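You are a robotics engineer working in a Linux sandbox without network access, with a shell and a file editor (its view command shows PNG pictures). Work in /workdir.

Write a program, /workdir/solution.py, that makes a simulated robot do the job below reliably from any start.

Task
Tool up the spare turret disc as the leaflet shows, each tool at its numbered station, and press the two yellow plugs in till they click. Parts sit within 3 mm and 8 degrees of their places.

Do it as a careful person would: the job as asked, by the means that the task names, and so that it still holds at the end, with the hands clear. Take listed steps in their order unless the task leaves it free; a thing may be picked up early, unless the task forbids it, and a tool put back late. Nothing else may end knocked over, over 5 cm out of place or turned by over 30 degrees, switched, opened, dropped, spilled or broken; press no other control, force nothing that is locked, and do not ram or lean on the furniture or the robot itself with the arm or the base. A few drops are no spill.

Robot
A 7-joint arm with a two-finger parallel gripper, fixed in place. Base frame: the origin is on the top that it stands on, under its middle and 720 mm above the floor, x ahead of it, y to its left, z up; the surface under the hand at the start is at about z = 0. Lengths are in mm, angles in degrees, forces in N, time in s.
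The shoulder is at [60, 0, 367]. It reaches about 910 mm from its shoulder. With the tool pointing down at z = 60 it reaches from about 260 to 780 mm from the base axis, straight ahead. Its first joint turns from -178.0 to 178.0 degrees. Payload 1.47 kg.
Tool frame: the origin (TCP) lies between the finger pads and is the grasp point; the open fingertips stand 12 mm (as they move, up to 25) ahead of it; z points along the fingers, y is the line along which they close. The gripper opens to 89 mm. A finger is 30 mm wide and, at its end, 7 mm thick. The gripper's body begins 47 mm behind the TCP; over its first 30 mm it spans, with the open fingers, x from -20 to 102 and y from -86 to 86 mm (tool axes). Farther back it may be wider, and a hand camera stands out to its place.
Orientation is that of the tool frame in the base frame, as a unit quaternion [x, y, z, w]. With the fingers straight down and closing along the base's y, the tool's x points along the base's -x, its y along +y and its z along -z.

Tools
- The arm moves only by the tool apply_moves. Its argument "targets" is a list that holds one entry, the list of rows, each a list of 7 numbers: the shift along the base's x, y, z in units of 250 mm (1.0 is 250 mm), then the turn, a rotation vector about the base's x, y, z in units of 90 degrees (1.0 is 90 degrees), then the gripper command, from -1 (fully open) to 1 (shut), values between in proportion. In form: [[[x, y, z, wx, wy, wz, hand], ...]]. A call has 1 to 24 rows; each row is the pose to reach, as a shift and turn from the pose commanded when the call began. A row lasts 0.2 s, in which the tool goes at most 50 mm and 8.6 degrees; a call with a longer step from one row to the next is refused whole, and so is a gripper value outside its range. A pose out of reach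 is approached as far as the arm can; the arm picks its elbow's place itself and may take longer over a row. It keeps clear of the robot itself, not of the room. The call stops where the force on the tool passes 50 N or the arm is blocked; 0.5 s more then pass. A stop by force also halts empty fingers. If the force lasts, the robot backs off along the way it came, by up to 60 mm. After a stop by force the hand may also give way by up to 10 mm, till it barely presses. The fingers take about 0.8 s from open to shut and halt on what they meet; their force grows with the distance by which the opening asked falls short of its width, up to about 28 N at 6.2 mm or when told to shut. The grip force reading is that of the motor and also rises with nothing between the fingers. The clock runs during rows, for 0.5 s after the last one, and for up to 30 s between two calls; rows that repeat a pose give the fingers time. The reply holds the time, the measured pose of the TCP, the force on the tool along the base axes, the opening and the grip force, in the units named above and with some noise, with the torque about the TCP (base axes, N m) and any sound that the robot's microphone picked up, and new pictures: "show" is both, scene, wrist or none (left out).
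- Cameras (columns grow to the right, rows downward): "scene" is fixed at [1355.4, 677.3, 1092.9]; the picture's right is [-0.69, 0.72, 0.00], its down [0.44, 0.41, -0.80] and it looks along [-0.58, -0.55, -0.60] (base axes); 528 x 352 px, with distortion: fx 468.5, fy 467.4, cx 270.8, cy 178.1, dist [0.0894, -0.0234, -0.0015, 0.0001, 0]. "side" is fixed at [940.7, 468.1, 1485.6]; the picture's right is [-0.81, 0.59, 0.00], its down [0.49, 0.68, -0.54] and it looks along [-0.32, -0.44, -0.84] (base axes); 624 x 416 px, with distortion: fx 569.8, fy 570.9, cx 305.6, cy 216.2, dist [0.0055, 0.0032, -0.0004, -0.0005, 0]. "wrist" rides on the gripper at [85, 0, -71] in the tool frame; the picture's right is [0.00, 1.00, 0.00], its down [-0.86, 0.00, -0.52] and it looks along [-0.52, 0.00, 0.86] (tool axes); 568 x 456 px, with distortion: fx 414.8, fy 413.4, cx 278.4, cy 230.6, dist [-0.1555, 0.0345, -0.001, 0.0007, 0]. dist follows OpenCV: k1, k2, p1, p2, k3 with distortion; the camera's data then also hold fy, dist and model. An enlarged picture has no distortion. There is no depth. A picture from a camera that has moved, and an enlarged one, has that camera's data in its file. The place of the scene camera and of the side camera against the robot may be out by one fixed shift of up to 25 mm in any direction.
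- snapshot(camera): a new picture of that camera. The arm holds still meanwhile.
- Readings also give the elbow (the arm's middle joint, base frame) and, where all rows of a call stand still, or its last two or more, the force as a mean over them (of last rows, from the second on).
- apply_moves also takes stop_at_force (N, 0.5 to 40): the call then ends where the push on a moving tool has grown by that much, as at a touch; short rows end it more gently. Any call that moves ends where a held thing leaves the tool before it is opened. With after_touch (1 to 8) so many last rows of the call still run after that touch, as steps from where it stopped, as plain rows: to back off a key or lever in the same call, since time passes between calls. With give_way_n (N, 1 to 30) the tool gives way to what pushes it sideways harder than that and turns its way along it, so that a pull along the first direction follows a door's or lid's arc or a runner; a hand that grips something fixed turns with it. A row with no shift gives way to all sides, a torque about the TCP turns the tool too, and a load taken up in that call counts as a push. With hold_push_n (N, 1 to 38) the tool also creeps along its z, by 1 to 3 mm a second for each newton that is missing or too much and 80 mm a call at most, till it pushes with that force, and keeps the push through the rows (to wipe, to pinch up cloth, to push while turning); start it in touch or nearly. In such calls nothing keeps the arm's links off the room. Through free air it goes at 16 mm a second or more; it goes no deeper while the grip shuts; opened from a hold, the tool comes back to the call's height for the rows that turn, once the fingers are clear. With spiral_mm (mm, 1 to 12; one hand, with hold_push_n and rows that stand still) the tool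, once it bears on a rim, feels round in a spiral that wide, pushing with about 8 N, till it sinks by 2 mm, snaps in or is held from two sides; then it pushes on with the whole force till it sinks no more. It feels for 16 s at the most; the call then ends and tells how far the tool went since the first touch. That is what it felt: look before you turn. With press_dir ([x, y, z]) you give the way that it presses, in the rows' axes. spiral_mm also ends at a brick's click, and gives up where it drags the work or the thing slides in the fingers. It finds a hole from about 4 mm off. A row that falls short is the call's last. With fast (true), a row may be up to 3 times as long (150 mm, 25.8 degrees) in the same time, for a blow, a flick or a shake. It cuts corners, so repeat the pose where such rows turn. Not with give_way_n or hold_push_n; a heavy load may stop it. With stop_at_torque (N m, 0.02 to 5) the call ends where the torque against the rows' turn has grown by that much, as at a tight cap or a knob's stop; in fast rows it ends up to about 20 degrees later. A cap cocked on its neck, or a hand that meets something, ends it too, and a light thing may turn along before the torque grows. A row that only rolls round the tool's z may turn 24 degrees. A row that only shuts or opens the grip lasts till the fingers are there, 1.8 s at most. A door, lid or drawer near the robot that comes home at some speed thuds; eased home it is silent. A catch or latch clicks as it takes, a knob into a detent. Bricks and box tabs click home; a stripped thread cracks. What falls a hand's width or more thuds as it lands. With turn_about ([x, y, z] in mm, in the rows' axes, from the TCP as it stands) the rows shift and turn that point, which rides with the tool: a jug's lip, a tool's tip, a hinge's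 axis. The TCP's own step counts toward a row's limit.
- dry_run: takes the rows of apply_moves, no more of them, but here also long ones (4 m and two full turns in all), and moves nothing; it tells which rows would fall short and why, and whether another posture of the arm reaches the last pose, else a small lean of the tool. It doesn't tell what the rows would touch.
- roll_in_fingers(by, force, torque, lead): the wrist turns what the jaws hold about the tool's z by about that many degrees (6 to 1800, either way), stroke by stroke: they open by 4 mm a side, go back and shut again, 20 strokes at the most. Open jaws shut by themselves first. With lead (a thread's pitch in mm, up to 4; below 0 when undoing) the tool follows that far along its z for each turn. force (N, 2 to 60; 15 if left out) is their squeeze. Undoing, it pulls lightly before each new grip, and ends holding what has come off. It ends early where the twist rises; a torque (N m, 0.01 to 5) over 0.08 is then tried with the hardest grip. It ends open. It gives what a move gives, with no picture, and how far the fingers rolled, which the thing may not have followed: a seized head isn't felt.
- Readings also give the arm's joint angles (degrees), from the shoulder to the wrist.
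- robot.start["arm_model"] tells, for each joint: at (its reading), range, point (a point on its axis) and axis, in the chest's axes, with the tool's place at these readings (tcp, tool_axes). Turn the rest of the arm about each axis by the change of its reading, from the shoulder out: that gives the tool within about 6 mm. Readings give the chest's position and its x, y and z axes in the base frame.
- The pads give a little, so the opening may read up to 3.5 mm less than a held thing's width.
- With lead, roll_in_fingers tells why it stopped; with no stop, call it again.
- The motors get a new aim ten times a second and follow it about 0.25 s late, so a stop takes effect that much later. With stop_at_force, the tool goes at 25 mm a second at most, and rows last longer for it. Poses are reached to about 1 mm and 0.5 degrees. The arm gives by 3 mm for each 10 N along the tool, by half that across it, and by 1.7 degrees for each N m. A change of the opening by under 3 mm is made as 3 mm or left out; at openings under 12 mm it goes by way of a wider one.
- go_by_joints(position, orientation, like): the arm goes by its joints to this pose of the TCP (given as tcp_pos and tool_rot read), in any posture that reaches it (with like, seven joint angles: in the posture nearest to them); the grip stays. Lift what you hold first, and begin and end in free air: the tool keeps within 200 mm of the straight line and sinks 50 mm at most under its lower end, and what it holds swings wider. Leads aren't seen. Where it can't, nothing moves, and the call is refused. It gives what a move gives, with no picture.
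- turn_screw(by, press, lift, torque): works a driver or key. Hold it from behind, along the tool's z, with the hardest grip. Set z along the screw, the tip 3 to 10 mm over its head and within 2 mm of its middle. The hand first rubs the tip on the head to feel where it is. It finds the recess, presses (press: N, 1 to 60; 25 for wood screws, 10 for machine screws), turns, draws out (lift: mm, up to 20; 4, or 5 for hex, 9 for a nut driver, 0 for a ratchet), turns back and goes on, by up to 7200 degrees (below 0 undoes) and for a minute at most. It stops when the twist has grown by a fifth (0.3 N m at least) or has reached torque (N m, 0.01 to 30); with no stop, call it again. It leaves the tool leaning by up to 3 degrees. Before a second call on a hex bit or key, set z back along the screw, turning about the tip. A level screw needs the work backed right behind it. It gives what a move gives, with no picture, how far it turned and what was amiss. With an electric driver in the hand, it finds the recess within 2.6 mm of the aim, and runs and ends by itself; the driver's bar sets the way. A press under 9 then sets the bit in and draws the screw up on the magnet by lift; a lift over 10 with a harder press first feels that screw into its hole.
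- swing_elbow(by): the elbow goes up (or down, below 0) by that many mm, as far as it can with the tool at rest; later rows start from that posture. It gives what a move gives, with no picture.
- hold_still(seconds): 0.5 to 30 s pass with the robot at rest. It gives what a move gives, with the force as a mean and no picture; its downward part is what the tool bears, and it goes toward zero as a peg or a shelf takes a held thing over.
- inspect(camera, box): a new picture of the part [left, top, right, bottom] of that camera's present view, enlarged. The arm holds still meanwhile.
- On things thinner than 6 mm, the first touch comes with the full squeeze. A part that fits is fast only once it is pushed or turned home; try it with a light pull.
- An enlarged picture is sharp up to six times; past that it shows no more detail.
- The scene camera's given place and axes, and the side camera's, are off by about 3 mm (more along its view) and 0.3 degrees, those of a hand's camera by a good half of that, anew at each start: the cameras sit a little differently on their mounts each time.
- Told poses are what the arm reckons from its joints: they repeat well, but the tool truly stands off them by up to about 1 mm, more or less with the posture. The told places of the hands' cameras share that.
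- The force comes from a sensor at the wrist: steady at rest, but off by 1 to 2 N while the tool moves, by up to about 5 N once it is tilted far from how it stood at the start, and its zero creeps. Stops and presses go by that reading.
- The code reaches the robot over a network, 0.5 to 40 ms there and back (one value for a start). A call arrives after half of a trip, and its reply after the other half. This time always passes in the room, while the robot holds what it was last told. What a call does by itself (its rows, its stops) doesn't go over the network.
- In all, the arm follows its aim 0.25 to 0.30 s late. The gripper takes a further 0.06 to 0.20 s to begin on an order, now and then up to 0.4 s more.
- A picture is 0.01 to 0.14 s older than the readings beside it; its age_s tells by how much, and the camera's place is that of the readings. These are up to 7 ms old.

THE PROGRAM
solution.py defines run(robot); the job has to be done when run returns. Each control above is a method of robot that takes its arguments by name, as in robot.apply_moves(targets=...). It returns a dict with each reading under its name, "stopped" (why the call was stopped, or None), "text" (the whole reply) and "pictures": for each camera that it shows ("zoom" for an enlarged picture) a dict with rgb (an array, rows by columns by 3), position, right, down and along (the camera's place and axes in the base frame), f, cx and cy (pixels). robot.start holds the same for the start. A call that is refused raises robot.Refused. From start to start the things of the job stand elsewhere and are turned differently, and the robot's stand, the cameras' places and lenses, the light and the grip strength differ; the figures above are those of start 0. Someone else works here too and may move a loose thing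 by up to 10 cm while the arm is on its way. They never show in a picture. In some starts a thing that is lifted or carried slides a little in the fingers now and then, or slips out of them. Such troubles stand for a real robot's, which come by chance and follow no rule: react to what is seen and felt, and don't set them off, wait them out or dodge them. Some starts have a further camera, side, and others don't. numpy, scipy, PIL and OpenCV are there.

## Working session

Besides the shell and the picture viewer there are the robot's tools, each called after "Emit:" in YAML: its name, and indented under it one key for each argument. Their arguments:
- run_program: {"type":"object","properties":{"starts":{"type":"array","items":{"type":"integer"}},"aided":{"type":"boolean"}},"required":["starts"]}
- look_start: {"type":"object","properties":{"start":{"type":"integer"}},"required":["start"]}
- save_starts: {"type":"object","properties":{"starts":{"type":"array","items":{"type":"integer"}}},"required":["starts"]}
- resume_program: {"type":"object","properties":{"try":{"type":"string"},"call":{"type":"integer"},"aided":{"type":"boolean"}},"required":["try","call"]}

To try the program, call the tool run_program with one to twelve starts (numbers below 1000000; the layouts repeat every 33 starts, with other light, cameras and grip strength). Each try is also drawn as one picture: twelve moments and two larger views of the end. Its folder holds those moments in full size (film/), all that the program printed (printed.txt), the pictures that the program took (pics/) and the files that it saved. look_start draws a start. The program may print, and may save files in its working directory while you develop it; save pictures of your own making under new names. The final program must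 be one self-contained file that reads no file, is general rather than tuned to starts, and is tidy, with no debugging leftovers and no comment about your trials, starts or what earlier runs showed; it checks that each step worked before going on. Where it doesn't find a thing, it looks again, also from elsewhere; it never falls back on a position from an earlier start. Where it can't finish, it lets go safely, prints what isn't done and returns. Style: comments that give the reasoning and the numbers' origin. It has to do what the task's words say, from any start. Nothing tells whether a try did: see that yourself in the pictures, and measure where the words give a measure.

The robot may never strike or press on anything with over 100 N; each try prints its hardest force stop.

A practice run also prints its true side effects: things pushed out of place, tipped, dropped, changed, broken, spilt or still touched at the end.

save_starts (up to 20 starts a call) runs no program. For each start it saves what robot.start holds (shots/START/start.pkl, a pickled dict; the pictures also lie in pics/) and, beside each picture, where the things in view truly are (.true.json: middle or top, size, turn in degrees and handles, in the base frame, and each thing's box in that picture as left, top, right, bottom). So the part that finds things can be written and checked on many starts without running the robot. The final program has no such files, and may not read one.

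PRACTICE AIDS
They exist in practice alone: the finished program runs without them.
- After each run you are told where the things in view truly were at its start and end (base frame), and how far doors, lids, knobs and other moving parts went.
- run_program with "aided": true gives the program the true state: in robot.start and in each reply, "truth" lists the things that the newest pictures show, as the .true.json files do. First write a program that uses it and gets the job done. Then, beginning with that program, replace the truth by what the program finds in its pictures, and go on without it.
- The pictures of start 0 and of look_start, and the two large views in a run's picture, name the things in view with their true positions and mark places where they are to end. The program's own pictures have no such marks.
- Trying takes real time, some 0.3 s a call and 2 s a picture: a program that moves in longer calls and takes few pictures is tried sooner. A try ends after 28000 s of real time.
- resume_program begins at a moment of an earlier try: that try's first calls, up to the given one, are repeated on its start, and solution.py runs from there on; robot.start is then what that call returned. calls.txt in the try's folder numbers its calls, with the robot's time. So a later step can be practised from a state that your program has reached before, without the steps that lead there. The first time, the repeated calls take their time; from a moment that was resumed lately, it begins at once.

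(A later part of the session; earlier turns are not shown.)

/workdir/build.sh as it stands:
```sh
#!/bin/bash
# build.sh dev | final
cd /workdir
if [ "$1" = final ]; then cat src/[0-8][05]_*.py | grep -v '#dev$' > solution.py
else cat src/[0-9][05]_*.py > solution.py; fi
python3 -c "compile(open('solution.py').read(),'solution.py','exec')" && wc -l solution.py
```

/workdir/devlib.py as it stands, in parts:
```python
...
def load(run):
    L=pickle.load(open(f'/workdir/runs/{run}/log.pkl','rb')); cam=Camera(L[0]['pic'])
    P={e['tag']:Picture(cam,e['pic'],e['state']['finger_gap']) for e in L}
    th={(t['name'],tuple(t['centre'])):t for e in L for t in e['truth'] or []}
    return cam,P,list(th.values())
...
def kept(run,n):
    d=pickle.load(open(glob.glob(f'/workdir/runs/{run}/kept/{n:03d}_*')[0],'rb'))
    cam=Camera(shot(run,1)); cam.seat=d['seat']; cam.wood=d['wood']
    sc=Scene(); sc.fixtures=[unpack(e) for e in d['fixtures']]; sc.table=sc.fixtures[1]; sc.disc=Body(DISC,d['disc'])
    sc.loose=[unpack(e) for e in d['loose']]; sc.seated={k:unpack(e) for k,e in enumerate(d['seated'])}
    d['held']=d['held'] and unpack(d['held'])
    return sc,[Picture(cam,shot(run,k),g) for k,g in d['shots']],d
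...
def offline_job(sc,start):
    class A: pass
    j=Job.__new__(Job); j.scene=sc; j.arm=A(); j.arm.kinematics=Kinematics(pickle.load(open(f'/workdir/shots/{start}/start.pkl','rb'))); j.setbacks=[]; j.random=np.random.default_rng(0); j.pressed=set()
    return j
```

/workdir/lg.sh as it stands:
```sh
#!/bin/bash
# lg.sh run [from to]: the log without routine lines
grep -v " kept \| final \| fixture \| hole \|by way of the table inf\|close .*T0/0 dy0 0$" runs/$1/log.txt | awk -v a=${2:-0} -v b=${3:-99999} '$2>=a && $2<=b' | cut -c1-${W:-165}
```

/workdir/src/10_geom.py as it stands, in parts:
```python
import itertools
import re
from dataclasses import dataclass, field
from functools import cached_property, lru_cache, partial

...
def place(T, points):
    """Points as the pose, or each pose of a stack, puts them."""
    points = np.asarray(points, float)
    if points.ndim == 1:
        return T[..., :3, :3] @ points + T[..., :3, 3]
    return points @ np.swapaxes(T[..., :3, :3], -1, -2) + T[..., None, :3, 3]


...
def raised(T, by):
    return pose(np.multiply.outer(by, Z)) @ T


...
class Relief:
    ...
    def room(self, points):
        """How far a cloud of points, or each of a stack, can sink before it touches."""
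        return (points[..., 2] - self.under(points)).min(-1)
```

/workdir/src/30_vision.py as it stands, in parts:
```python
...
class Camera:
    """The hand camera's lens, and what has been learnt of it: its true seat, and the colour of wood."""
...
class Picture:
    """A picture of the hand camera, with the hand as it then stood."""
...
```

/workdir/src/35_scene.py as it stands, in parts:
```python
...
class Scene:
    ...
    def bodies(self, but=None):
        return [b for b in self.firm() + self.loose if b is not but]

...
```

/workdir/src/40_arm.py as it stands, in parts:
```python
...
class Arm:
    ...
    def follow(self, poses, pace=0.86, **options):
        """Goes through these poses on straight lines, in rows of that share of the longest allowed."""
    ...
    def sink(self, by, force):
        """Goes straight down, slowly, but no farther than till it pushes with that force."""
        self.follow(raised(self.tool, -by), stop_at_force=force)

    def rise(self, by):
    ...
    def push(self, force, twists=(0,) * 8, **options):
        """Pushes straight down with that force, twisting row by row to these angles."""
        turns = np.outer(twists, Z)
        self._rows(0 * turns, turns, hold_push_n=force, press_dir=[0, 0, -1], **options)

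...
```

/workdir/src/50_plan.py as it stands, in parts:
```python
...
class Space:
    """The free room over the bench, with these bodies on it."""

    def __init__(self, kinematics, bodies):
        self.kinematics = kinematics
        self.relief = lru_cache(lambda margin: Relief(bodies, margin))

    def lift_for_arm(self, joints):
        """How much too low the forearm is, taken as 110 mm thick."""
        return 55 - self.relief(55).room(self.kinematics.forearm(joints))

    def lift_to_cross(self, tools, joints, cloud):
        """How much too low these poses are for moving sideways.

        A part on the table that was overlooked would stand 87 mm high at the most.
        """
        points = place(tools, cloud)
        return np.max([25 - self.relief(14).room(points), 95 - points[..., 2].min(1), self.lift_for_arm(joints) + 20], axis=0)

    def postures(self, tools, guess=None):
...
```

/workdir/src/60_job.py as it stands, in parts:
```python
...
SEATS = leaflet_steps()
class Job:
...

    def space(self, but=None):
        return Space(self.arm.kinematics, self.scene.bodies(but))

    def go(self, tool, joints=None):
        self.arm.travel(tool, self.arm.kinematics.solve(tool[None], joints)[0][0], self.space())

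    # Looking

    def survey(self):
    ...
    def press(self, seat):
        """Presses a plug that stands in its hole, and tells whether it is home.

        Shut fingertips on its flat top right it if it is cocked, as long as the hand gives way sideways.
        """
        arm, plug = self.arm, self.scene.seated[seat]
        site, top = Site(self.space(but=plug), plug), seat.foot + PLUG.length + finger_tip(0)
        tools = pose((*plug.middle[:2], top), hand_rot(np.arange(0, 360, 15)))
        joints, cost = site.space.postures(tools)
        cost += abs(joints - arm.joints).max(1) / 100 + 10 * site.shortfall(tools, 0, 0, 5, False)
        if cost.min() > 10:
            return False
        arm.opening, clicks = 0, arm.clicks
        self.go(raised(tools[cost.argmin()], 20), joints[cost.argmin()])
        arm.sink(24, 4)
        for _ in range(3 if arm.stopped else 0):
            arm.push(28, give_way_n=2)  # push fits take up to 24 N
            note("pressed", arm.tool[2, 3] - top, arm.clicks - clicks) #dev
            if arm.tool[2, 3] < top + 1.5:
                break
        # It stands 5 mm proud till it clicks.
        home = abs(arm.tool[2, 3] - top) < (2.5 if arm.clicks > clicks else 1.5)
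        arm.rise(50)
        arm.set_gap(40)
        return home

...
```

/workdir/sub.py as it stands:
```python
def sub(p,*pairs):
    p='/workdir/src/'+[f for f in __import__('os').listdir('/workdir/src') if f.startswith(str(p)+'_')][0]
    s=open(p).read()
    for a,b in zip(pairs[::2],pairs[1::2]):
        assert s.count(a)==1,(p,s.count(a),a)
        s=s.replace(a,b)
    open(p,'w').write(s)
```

```bash
cd /workdir
python3 - <<'E'
import pickle,glob,numpy as np,cv2
from devlib import *
for r in sorted(glob.glob('runs/023_start*')+glob.glob('runs/015_start*')):
    W=[pickle.load(open(f,'rb'))['wood'] for f in sorted(glob.glob(r+'/kept/*'))]
    if len(W)>5:
        W=np.array(W); print(r,len(W),np.median(W,0).round(2),np.percentile(W,[0,100],axis=0).round(2).T.tolist())
W=[]
for s in range(40):
    st=pickle.load(open(f'shots/{s}/start.pkl','rb')); sh=st['pictures']['wrist']; cam=Camera(sh)
    for _ in range(3): Picture(cam,sh,89)
    W.append(cam.wood)
W=np.array(W); print(W.round(2).T)
E
```

```text
runs/015_start1 86 [5.01 0.02 0.26] [[4.8, 5.19], [-0.02, 0.06], [0.21, 0.33]]
runs/015_start13 105 [5.04 0.09 0.3 ] [[4.75, 5.25], [0.06, 0.12], [0.24, 0.34]]
runs/015_start14 87 [5.04 0.13 0.3 ] [[4.62, 5.24], [0.09, 0.15], [0.25, 0.34]]
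runs/015_start5 114 [5.02 0.12 0.29] [[4.76, 5.21], [0.08, 0.14], [0.26, 0.33]]
runs/023_start10 96 [5.06 0.17 0.33] [[4.77, 5.19], [0.15, 0.19], [0.31, 0.35]]
runs/023_start11 89 [5.06 0.06 0.25] [[4.75, 5.22], [0.03, 0.09], [0.21, 0.29]]
runs/023_start12 97 [5.05 0.13 0.29] [[4.76, 5.19], [0.1, 0.15], [0.27, 0.32]]
runs/023_start2 100 [5.07 0.18 0.35] [[4.8, 5.24], [0.16, 0.21], [0.31, 0.38]]
runs/023_start3 66 [5.09 0.13 0.29] [[4.75, 5.39], [-0.12, 0.15], [0.0, 0.33]]
runs/023_start4 96 [5.11 0.16 0.34] [[4.65, 5.26], [0.13, 0.18], [0.3, 0.37]]
runs/023_start6 87 [4.94 0.15 0.31] [[4.64, 5.1], [0.14, 0.18], [0.27, 0.35]]
runs/023_start7 94 [5.16 0.13 0.3 ] [[4.84, 5.32], [0.11, 0.15], [0.28, 0.33]]
runs/023_start8 95 [5.04 0.08 0.26] [[4.81, 5.22], [0.04, 0.11], [0.22, 0.31]]
runs/023_start9 98 [4.94 0.14 0.35] [[4.56, 5.13], [0.13, 0.16], [0.22, 0.37]]
[[4.95 5.03 4.95 5.17 5.17 4.85 5.09 5.29 5.08 4.74 5.18 5.15 5.   4.99 5.08 4.95 4.93 4.93 5.06 4.59 4.95 5.02 4.81 5.02 5.1  5.03 4.94 5.21 4.87 4.93 5.01 5.22 4.96 5.25 5.07 4.86 4.95 4.95 4.92
  5.16]
 [0.12 0.04 0.2  0.14 0.16 0.12 0.16 0.13 0.09 0.16 0.17 0.07 0.14 0.1  0.13 0.16 0.12 0.15 0.17 0.13 0.14 0.15 0.16 0.16 0.1  0.15 0.14 0.13 0.13 0.19 0.16 0.13 0.11 0.16 0.19 0.17 0.13 0.17 0.15
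  0.19]
 [0.3  0.3  0.37 0.3  0.34 0.3  0.33 0.3  0.28 0.36 0.31 0.27 0.32 0.32 0.32 0.33 0.31 0.31 0.29 0.29 0.27 0.35 0.32 0.31 0.29 0.31 0.29 0.32 0.3  0.34 0.33 0.28 0.34 0.29 0.34 0.36 0.31 0.33 0.33
  0.31]]
```

```bash
cd /workdir && python3 - <<'E'
from sub import sub
sub(30,'''        self.wood = np.array([5.1, 0.18, 0.38])
''','''        self.woods = [(5.0, 0.12, 0.31)]  # see log_colours
''','''        for width in (1.0, 0.5):
            wooden = (abs(some - camera.wood) < width * np.array([0.6, 0.15, 0.22])).all(1)
            if wooden.mean() > 0.04:
                camera.wood = np.median(some[wooden], axis=0)
        self.wood = np.float32(camera.wood)
''','''        self.wood = np.float32(np.median(camera.woods, axis=0))
        for spread in ((0.6, 0.15, 0.13), (0.3, 0.07, 0.09)):  # paper is 0.23 bluer, and so stays out
            wooden = (abs(some - self.wood) < spread).all(1)
            if wooden.mean() > 0.04:
                self.wood = np.median(some[wooden], axis=0)
        camera.woods.append(self.wood)
''')
sub(90,"wood=job.arm.camera.wood,","wood=np.median(job.arm.camera.woods, axis=0),")
E
sed -i "s/cam.wood=d\['wood'\]/cam.woods=[d['wood']]*99/" devlib.py
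grep -H "TROUBLE" runs/023_start*/log.txt runs/015_start*/log.txt | cut -c1-150; W=200 ./lg.sh 023_start10 310 420 | grep -v "held\|hover\|aim\|stopped in row"
```

```text
runs/023_start10/log.txt:160  259.1 TROUBLE the round holder slipped out of the fingers
runs/023_start10/log.txt:380  615.2 TROUBLE the thread tap slipped out of the fingers
runs/023_start10/log.txt:525  866.1 TROUBLE the hand can't get at the round holder
runs/023_start10/log.txt:530  875.2 TROUBLE the hand can't get at the round holder
runs/023_start10/log.txt:535  884.5 TROUBLE the hand can't get at the round holder
runs/023_start10/log.txt:540  892.8 TROUBLE the hand can't get at the round holder
runs/023_start10/log.txt:545  901.3 TROUBLE the hand can't get at the round holder
runs/023_start11/log.txt:214  340.6 TROUBLE the fingers did not get hold of the sleeve
runs/023_start12/log.txt:180  296.1 TROUBLE the fingers did not get hold of the round holder
runs/023_start2/log.txt:132  255.3 TROUBLE the square holder slipped out of the fingers
runs/023_start2/log.txt:304  530.9 TROUBLE the fingers did not get hold of the sleeve
runs/023_start4/log.txt:316  524.3 TROUBLE the fingers did not get hold of the sleeve
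runs/023_start7/log.txt:340  545.8 TROUBLE the countersink slipped out of the fingers
runs/023_start8/log.txt:195  323.7 TROUBLE the round holder is no longer where it was
runs/015_start13/log.txt:107  235.1 TROUBLE the fingers did not get hold of the square holder
runs/015_start13/log.txt:157  347.5 TROUBLE the hand can't get at the square holder
runs/015_start13/log.txt:162  357.3 TROUBLE the hand can't get at the square holder
runs/015_start13/log.txt:167  369.1 TROUBLE the hand can't get at the square holder
runs/015_start13/log.txt:172  381.6 TROUBLE the hand can't get at the square holder
runs/015_start13/log.txt:177  392.4 TROUBLE the hand can't get at the square holder
runs/015_start13/log.txt:182  404.9 TROUBLE the hand can't get at the square holder
runs/015_start13/log.txt:188  416.4 TROUBLE the hand can't get at the square holder
runs/015_start13/log.txt:459  934.1 TROUBLE the hand can't get at the square holder
runs/015_start13/log.txt:464  944.0 TROUBLE the hand can't get at the square holder
runs/015_start13/log.txt:469  955.4 TROUBLE the hand can't get at the square holder
runs/015_start13/log.txt:474  966.6 TROUBLE the hand can't get at the square holder
runs/015_start13/log.txt:479  976.4 TROUBLE the hand can't get at the square holder
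runs/015_start13/log.txt:485  987.8 TROUBLE the hand can't get at the square holder
runs/015_start13/log.txt:490  998.8 TROUBLE the hand can't get at the square holder
runs/015_start13/log.txt:496 1011.3 TROUBLE the hand can't get at the square holder
runs/015_start14/log.txt: 86  177.0 TROUBLE the square holder slipped out of the fingers
runs/015_start14/log.txt:236  479.3 TROUBLE the round holder slipped out of the fingers
runs/015_start14/log.txt:384  776.5 TROUBLE the thread tap is no longer where it was
runs/015_start5/log.txt:150  284.1 TROUBLE the hand can't get at the square holder
runs/015_start5/log.txt:155  296.6 TROUBLE the hand can't get at the square holder
runs/015_start5/log.txt:160  309.1 TROUBLE the hand can't get at the square holder
runs/015_start5/log.txt:165  321.7 TROUBLE the hand can't get at the square holder
runs/015_start5/log.txt:170  336.1 TROUBLE the hand can't get at the square holder
runs/015_start5/log.txt:175  350.1 TROUBLE the hand can't get at the square holder
runs/015_start5/log.txt:180  362.7 TROUBLE the hand can't get at the square holder
runs/015_start5/log.txt:185  376.0 TROUBLE the hand can't get at the square holder
runs/015_start5/log.txt:475  987.6 TROUBLE the hand can't get at the square holder
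runs/015_start5/log.txt:480 1000.4 TROUBLE the hand can't get at the square holder
runs/015_start5/log.txt:485 1013.4 TROUBLE the hand can't get at the square holder
runs/015_start5/log.txt:490 1024.8 TROUBLE the hand can't get at the square holder
runs/015_start5/log.txt:495 1036.9 TROUBLE the hand can't get at the square holder
runs/015_start5/log.txt:500 1048.6 TROUBLE the hand can't get at the square holder
runs/015_start5/log.txt:505 1061.2 TROUBLE the hand can't get at the square holder
202  319.3 left 2.02 round [339.0, -281.0, 93.0] y57 T0
205  321.8 after False 0.91 1471.79 round [340.0, -280.0, 52.0] y58 T0
209  326.7 ==== round holder at station 3
233  361.1     search MISSING round holder [877.0, -419.0, 20.0] T90
233  361.1 ==== round holder at station 3
257  399.4     search MISSING round holder [877.0, -419.0, 20.0] T90
257  399.4     search EXTRA spot drill [27.6 -642.4 30.8] T90 (773.57 0.53 0.64)
257  399.4     search EXTRA spot drill [-51.9 -642.3 30.6] T89 (715.83 0.52 0.62)
257  399.4 ==== round holder at station 3
257  399.4 ==== sleeve at station 5
```

```bash
cd /workdir && for r in 023_start10:259.1 023_start10:615.2 023_start2:255.3 023_start7:545.8 015_start14:177.0 015_start14:479.3; do s=${r%:*}; t=${r#*:}; echo "== $s"; awk -v t=$t '$2>=t-9 && $2<=t+0.1' runs/$s/moves.txt | cut -c1-330 | tail -4;  awk -v t=$t '$2>=t-30 && $2<=t+14' runs/$s/log.txt | grep "grasp\|close .*T" | cut -c1-130; done
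```

```text
== 023_start10
157  255.2 1 [0.0 0.0 0.0] [0.0 0.0 0.0]  -> [765.4, -272.3, 58.2] [-0.1, -1.4, 0.0] 40.0 [-18 76 -12 44 26 50 129]
158  256.5 4 [0.0 0.0 35.0] [0.0 -0.0 -0.0]  -> [765.3, -271.7, 93.0] [-0.2, -0.6, -3.1] 40.0 [-18 71 -12 48 26 52 129]
159  257.7 3 [0.0 0.0 59.1] [0.0 0.0 0.0]  -> [765.2, -272.0, 152.5] [0.2, -0.8, -3.2] 40.0 [-18 65 -13 49 26 56 130]
160  259.1 11 [-270.3 -36.5 8.8] [-9.1 8.7 78.0]  -> [667.7, -321.5, 156.0] [0.2, -0.5, -0.4] 0.0 [-22 51 -12 72 19 53 96] heard: thud stopped in row 5: the held thing left the tool; the commanded pose is now the measured one
153  243.4     close round holder [ 765 -273   32] e[0.7 0.4 0.9] T0/0 dy0 (2440.08 0.73 0.63)
153  243.4 grasp 40 [0.2 0.0 57.4] lean 15.00 15.00 gap 58.00 58.00 short 3.02 [-25 76 4 44 7 48 136] [-40 8 -2 157 -13 29 -14]
169  271.4     close round holder [ 545 -443   32] e[1.1 0.2 0.7] T0/0 dy0 (2847.00 0.80 0.77)
169  271.4 grasp 40 [2.0 -0.0 58.3] lean 0.00 0.00 gap 58.00 58.00 short 0.00 [-42 58 0 74 0 48 -2] [-45 4 -0 168 -0 7 -15]
== 023_start10
377  610.6 1 [0.0 0.0 0.0] [0.0 0.0 0.0]  -> [14.1, -285.7, 74.6] [0.2, -1.5, 0.0] 11.9 [-99 8 0 165 0 8 45] stops so far: 1, the hardest at 50 N
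378  612.0 4 [0.0 0.0 35.0] [0.0 0.0 0.0]  -> [13.9, -285.7, 109.4] [-0.5, -1.6, -0.6] 11.9 [-99 -2 -1 166 0 17 45] stops so far: 1, the hardest at 50 N
379  613.1 3 [0.0 0.0 54.2] [0.0 -0.0 -0.0]  -> [13.6, -285.8, 163.7] [0.2, -0.8, 0.0] 11.9 [-102 -16 4 165 2 31 43] stops so far: 1, the hardest at 50 N
380  615.2 16 [326.6 5.7 30.0] [-0.1 0.1 98.9]  -> [175.5, -329.4, 167.3] [-0.1, -1.0, 0.0] 0.0 [-82 -5 12 153 1 32 21] heard: thud stops so far: 1, the hardest at 50 N stopped in row 9: the held thing left the tool; the commanded pose is now the measured one
369  592.4     close spot drill [ 250 -190   96] e[0.8 -0.1 -0.5] T0/0 dy0 0
369  592.4     close sleeve [ 249 -190   77] e[1.8 -0.1 0.0] T0/0 dy0 0
369  592.4     close round holder [ 250 -190   52] e[0.8 -0.1 0.0] T0/0 dy0 0
373  600.0     close twist drill [  69 -286   66] e[0.2 -0.2 0.8] T0/0 dy0 (895.20 0.77 0.68)
373  600.0     close thread tap [  13 -286   56] e[0.1 -0.1 1.1] T0/0 dy0 (1073.08 0.91 0.74)
373  600.0 grasp 12 [-0.0 0.0 68.6] lean 0.00 0.00 gap 30.00 30.00 short 0.00 [-99 8 0 165 0 8 44] [-45 10 0 144 0 26 0]
385  621.4     close plug [ 186 -344   53] e[0.7 0.5 0.0] T0/0 dy0 0
== 023_start2
129  252.3 2 [0.0 -0.7 -80.3] [-0.1 -0.0 0.4] {'stop_at_force': 7} -> [-134.3, -420.4, 59.0] [0.3, 0.2, 0.4] 53.6 [-113 29 -2 129 2 21 63]
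130  253.4 1 [0.0 0.0 0.0] [0.0 0.0 0.0]  -> [-134.3, -420.4, 59.0] [0.4, 0.4, 0.6] 36.0 [-113 29 -2 129 2 21 63]
131  254.8 4 [0.0 0.0 35.0] [-0.0 0.0 0.0]  -> [-134.8, -420.3, 93.8] [0.3, 0.2, -0.1] 28.8 [-112 24 -3 130 2 26 63]
132  255.3 3 [0.0 0.0 60.8] [-0.0 0.0 0.0]  -> [-134.1, -419.3, 94.7] [0.7, 0.3, 0.4] 0.0 [-112 24 -3 130 2 26 63] stopped in row 1: the held thing left the tool; the commanded pose is now the measured one
126  243.6     close square holder [-121 -420   33] e[1.0 -0.2 -1.0] T0/0 dy0 (4376.17 0.83 0.71)
126  243.6 grasp 36 [1.0 0.0 59.4] lean 0.00 0.00 gap 54.00 54.00 short 0.00 [-115 29 -0 129 -0 21 65] [-60 2 0 172 -0 6 -15]
137  261.6     close square holder [-120 -421   33] e[0.4 0.2 -1.2] T0/0 dy-0 (4025.96 0.85 0.63)
== 023_start7
337  541.1 1 [0.0 0.0 0.0] [0.0 0.0 0.0]  -> [-143.4, -226.6, 79.9] [0.2, -0.3, 0.4] 24.8 [-126 10 -6 156 3 22 0] stops so far: 1, the hardest at 50 N
338  542.5 4 [0.0 0.0 35.0] [-0.0 0.0 -0.0]  -> [-144.1, -226.3, 114.1] [0.4, -0.3, -0.9] 24.8 [-125 2 -7 156 1 29 2] stops so far: 1, the hardest at 50 N
339  543.6 3 [0.0 0.0 60.1] [0.0 -0.0 0.0]  -> [-143.9, -226.7, 174.4] [0.3, -0.6, -0.8] 24.8 [-124 -10 -8 155 -2 42 4] stops so far: 1, the hardest at 50 N
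340  545.8 13 [445.2 -143.2 30.1] [0.1 -0.2 74.4]  -> [142.0, -398.9, 179.5] [0.9, -0.4, 0.2] 0.0 [-98 8 20 134 -4 47 6] heard: thud stops so far: 1, the hardest at 50 N stopped in row 9: the held thing left the tool; the commanded pose is now the measured one
329  520.6     close round holder [ 210 -280   52] e[1.3 1.1 -0.0] T0/0 dy0 0
329  520.6     close sleeve [ 210 -279   77] e[1.3 0.1 0.0] T0/0 dy0 0
333  529.1     close countersink [-143 -226   44] e[0.6 -0.0 0.1] T0/0 dy0 (1520.52 0.95 0.57)
333  529.1 grasp 25.00 [1.2 0.0 79.1] lean 7.50 7.50 gap 43.00 43.00 short 0.00 [-132 10 0 156 1 22 2] [-57 18 0 127 1 42 3]
345  551.5     close countersink [  87 -396   10] e[1.6 0.2 1.0] T84/85 dy0 (531.62 0.42 0.68)
== 015_start14
 82  168.5 joints [8 32 -2 106 -6 48 -42] [8 32 -2 106 -6 48 -42] [-0.4 -0.1 -0.6] 
 84  173.4 2 [0.1 -0.2 -79.4] [0.0 -0.0 -0.2] {'stop_at_force': 7} -> [598.7, 39.9, 56.6] [0.1, -0.6, 0.1] 54.0 [8 42 -2 105 -7 39 -41]
 85  175.2 1 [0.0 0.0 0.0] [0.0 0.0 0.0]  -> [598.5, 39.9, 56.6] [0.2, -0.4, 0.3] 36.0 [8 42 -2 105 -7 39 -40]
 86  177.0 4 [0.0 0.0 35.0] [0.0 0.0 0.0]  -> [598.7, 39.6, 92.1] [0.0, -0.2, 0.2] 0.0 [7 37 -2 106 -7 42 -41] stopped in row 4: the held thing left the tool; the commanded pose is now the measured one
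 81  162.5     close square holder [591  30  33] e[-0.6 -0.5 -0.5] T0/0 dy-1 (4207.37 0.85 0.63)
 81  162.5 grasp 36 [1.8 0.0 56.3] lean 7.50 7.50 gap 54.00 54.00 short 1.23 [9 42 -3 105 -6 39 -42] [13 1 0 170 6 16 7]
 91  184.8     close square holder [569  25  18] e[-0.4 -0.6 0.3] T73/72 dy0 (3488.72 0.73 0.62)
== 015_start14
233  474.4 2 [-0.7 0.0 -84.7] [-0.1 -0.1 -0.1] {'stop_at_force': 7} -> [790.3, 352.7, 30.4] [1.1, 0.5, 0.3] 58.0 [45 90 -39 46 3 18 59] stops so far: 1, the hardest at 50 N
234  476.3 1 [0.0 0.0 0.0] [0.0 0.0 0.0]  -> [790.3, 352.4, 30.0] [1.2, 0.1, 0.4] 40.0 [45 90 -39 46 3 18 59] stops so far: 1, the hardest at 50 N
235  477.8 4 [0.0 0.0 35.0] [0.0 0.0 0.0]  -> [790.8, 352.0, 64.8] [1.4, 0.3, -2.9] 40.0 [47 84 -38 53 2 17 56] stops so far: 1, the hardest at 50 N
236  479.3 3 [0.0 0.0 61.3] [0.0 0.0 0.0]  -> [791.3, 352.3, 126.6] [1.4, 0.2, 0.1] 21.6 [49 74 -37 60 2 18 52] heard: thud stops so far: 1, the hardest at 50 N stopped in row 3: the held thing left the tool; the commanded pose is now the measured one
230  466.9     close round holder [815 350  20] e[1.1 0.1 1.0] T89/90 dy0 (3096.64 0.81 0.76)
230  466.9 grasp 40 [8.9 0.0 57.1] lean 44.86 45.00 gap 58.00 58.00 short 1.92 [38 87 -24 44 -27 20 72] [-30 23 6 141 27 57 13]
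```

```bash
cd /workdir && python3 - <<'E'
import json,glob,collections
for s in range(33):
    th={}
    for f in glob.glob(f'shots/{s}/**/*.true.json',recursive=True):
        j=json.load(open(f)); L=j if isinstance(j,list) else j.get('things',j)
        for t in L: th[t['name'],tuple(t['centre'])]=t
    c=collections.Counter(n for n,_ in th)
    print(s,dict(c) if s==0 else list(c.values()) and sorted((k[:6],v) for k,v in c.items()) if s<3 else ' '.join(f'{k[:3]}{v}' for k,v in sorted(c.items())))
E
cat t12.py
```

```text
0 {'round tool holder': 4, 'brass reducing sleeve': 4, 'spot drill': 1, 'twist drill': 1, 'countersink': 1, 'thread tap': 1, 'square turning holder': 2, 'yellow blanking plug': 2}
1 [('brass ', 4), ('counte', 1), ('round ', 4), ('spot d', 1), ('square', 2), ('thread', 1), ('twist ', 1), ('yellow', 2)]
2 [('brass ', 4), ('counte', 1), ('round ', 4), ('spot d', 1), ('square', 2), ('thread', 1), ('twist ', 1), ('yellow', 2)]
3 bra4 cou1 rou4 spo1 squ2 thr1 twi1 yel2
4 bra4 cou1 rou4 spo1 squ2 thr1 twi1 yel2
5 bra2 cou1 lea1 rou4 squ2 thr1 twi1 yel2
6 bra4 cou1 rou4 spo1 squ2 thr1 twi1 yel2
7 bra3 cou1 rou4 spo1 squ2 thr1 twi1 yel2
8 bra4 cou1 rou4 spo1 squ2 thr1 twi1 yel2
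9 bra4 cou1 rou4 spo1 squ2 thr1 twi1 yel2
10 bra4 cou1 rou4 spo1 squ2 thr1 twi1 yel2
11 bra4 cou1 rou4 spo1 squ2 thr1 twi1 yel2
12 bra4 cou1 rou4 spo1 squ2 thr1 twi1 yel2
13 bra4 cou1 lea1 rou4 squ2 thr1 twi1 yel2
14 bra4 cou1 rou4 spo1 squ2 thr1 twi1 yel2
15 bra4 cou1 rou4 spo1 squ2 thr1 twi1 yel2
16 bra4 cou1 rou4 spo1 squ2 thr1 twi1 yel2
17 bra4 cou1 rou4 spo1 squ2 thr1 twi1 yel2
18 bra4 cou1 rou4 spo1 squ2 thr1 twi1 yel2
19 bra2 cou1 lea1 rou4 spo1 squ2 thr1 twi1 yel2
20 bra2 rou4 squ2 thr1 twi1 yel2
21 bra4 cou1 rou4 spo1 squ2 thr1 twi1 yel2
22 bra4 cou1 lea1 rou4 squ2 thr1 twi1 yel2
23 bra4 cou1 rou4 spo1 squ2 thr1 twi1 yel2
24 bra2 cou1 rou4 spo1 squ2 thr1 twi1 yel2
25 bra3 cou1 rou4 spo1 squ2 thr1 twi1 yel2
26 bra4 cou1 rou4 spo1 squ2 thr1 twi1 yel2
27 bra4 cou1 rou4 spo1 squ2 thr1 twi1 yel2
28 bra4 cou1 rou4 spo1 squ2 thr1 twi1 yel2
29 bra4 cou1 rou4 spo1 squ2 thr1 twi1 yel2
30 bra4 cou1 rou4 spo1 squ2 thr1 twi1 yel2
31 bra4 cou1 rou4 spo1 squ2 thr1 twi1 yel2
32 bra2 cou1 lea1 rou4 spo1 squ2 thr1 twi1 yel2
# planner completeness on random placements
from devlib import *
half=int(sys.argv[1]); rnd=np.random.default_rng(half+int(os.environ.get('SEED',0))*2); N=int(os.environ.get('N',2))
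only=os.environ.get('K')
for run,st in [(('015_start13',13),('015_start14',14)),(('015_start5',5),('015_start1',1))][half]:
    sc,pics,d=kept(run,1); del pics; sc.loose=[]
    j=offline_job(sc,st)
    for K in [PLUG,SQUARE,ROUND,SLEEVE,COUNTERSINK,SPOT_DRILL,TWIST_DRILL]:
        if only and only not in K.name: continue
        for rest in K.rests:
            for n in range(N):
                seats=[s for s in SEATS if s.kind is K]; seat=seats[rnd.integers(len(seats))]
                sc.seated={}
                for s in SEATS[:SEATS.index(seat)]: sc.seated[s]=j.home(s)
                G=Relief(sc.firm(),0)
                while True:
                    at=sc.disc.pose[:3,3]+np.r_[rnd.uniform(-480,480,2),0]
                    T=pose(at,turn(Z,rnd.uniform(0,360))@rest)@pose(-K.middle); P=place(T,K.shell); T=raised(T,-P[:,2].min()); P=place(T,K.shell)
                    if G.under(P).max()<1 and sc.table.shape.distance(place(inverse(sc.table.pose),at-Z))<0 and 200<norm(at-[60,0,0])<760: break
                part=Body(K,T); out=[]; t0=time.process_time(); near=[m for m in (3,10,20,40,80,999) if m==999 or Relief(sc.firm(),m).under(P).max()>1][0]
                for step in range(5):
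                    sc.loose=[part]; tr,direct=j.plan(part,seat)
                    if not tr.hold: out.append('STUCK'); break
                    out.append('%s%d(%.1f l%d/%d)'%('' if direct else 'table T%d '%angle_between(tr.end.part.pose[:3,2],Z),tr.hold.width,tr.cost,angle_between(tr.start.tool[:3,2],-Z),angle_between(tr.end.tool[:3,2],-Z)))
                    if direct: break
                    part=tr.end.part
                else: out.append('LOOP')
                dt=time.process_time()-t0
                if len(out)>1 or 'STUCK' in out or dt>8 or tr.cost>5 or os.environ.get('ALL'):
                    print(st,K.name[:6],'st',seat.station,'T%d'%angle_between(T[:3,2],Z),'h%d'%heading(T[2,:3]),at[:2].round(),'r%d'%norm(at-[60,0,0]),'near',near,*out,'%.0fs'%dt,flush=True)
```

```bash
cd /workdir && python3 - <<'E'
from sub import sub
sub(10,'''import re
''','''import re
from collections import Counter
''')
sub(40,'''        self.follow(raised(self.tool, -by), stop_at_force=force)
''','''        self.follow(raised(self.tool, -by), pace=0.06, stop_at_force=force)  # 15 mm/s, for the stop comes late
''')
sub(50,'''    """The free room over the bench, with these bodies on it."""

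    def __init__(self, kinematics, bodies):
        self.kinematics = kinematics
''','''    """The free room over the bench, with these bodies on it.  Nothing moves sideways below `floor`."""

    def __init__(self, kinematics, bodies, floor):
        self.kinematics, self.floor = kinematics, floor
''','''        """How much too low these poses are for moving sideways.

        A part on the table that was overlooked would stand 87 mm high at the most.
        """
        points = place(tools, cloud)
        return np.max([25 - self.relief(14).room(points), 95 - points[..., 2].min(1), self.lift_for_arm(joints) + 20], axis=0)
''','''        """How much too low these poses are for moving sideways."""
        points = place(tools, cloud)
        return np.max([25 - self.relief(14).room(points), self.floor - points[..., 2].min(1),
                       self.lift_for_arm(joints) + 20], axis=0)
''')
sub(60,'''    def space(self, but=None):
        return Space(self.arm.kinematics, self.scene.bodies(but))
''','''    def space(self, but=None):
        """The hand keeps above any part that may have been overlooked (87 mm at the most).  When all
        are accounted for, a part is carried as low as it can be, for it has less far to fall."""
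        held = self.arm.held
        known = Counter(body.shape for body in self.scene.bodies() + [held] * bool(held))
        overlooked = Counter(seat.kind for seat in SEATS) - known
        return Space(self.arm.kinematics, self.scene.bodies(but), 30 if held and not overlooked else 95)
''','''        for _ in range(3 if arm.stopped else 0):
            arm.push(28, give_way_n=2)  # push fits take up to 24 N
''','''        for force in (22, 28, 28) if arm.stopped else ():  # push fits take up to 24 N
            arm.push(force, give_way_n=2)
''')
E
sed -i "s/j.arm=A();/j.arm=A(); j.arm.held=None;/" devlib.py; ./build.sh dev
```

```text
2004 solution.py
```

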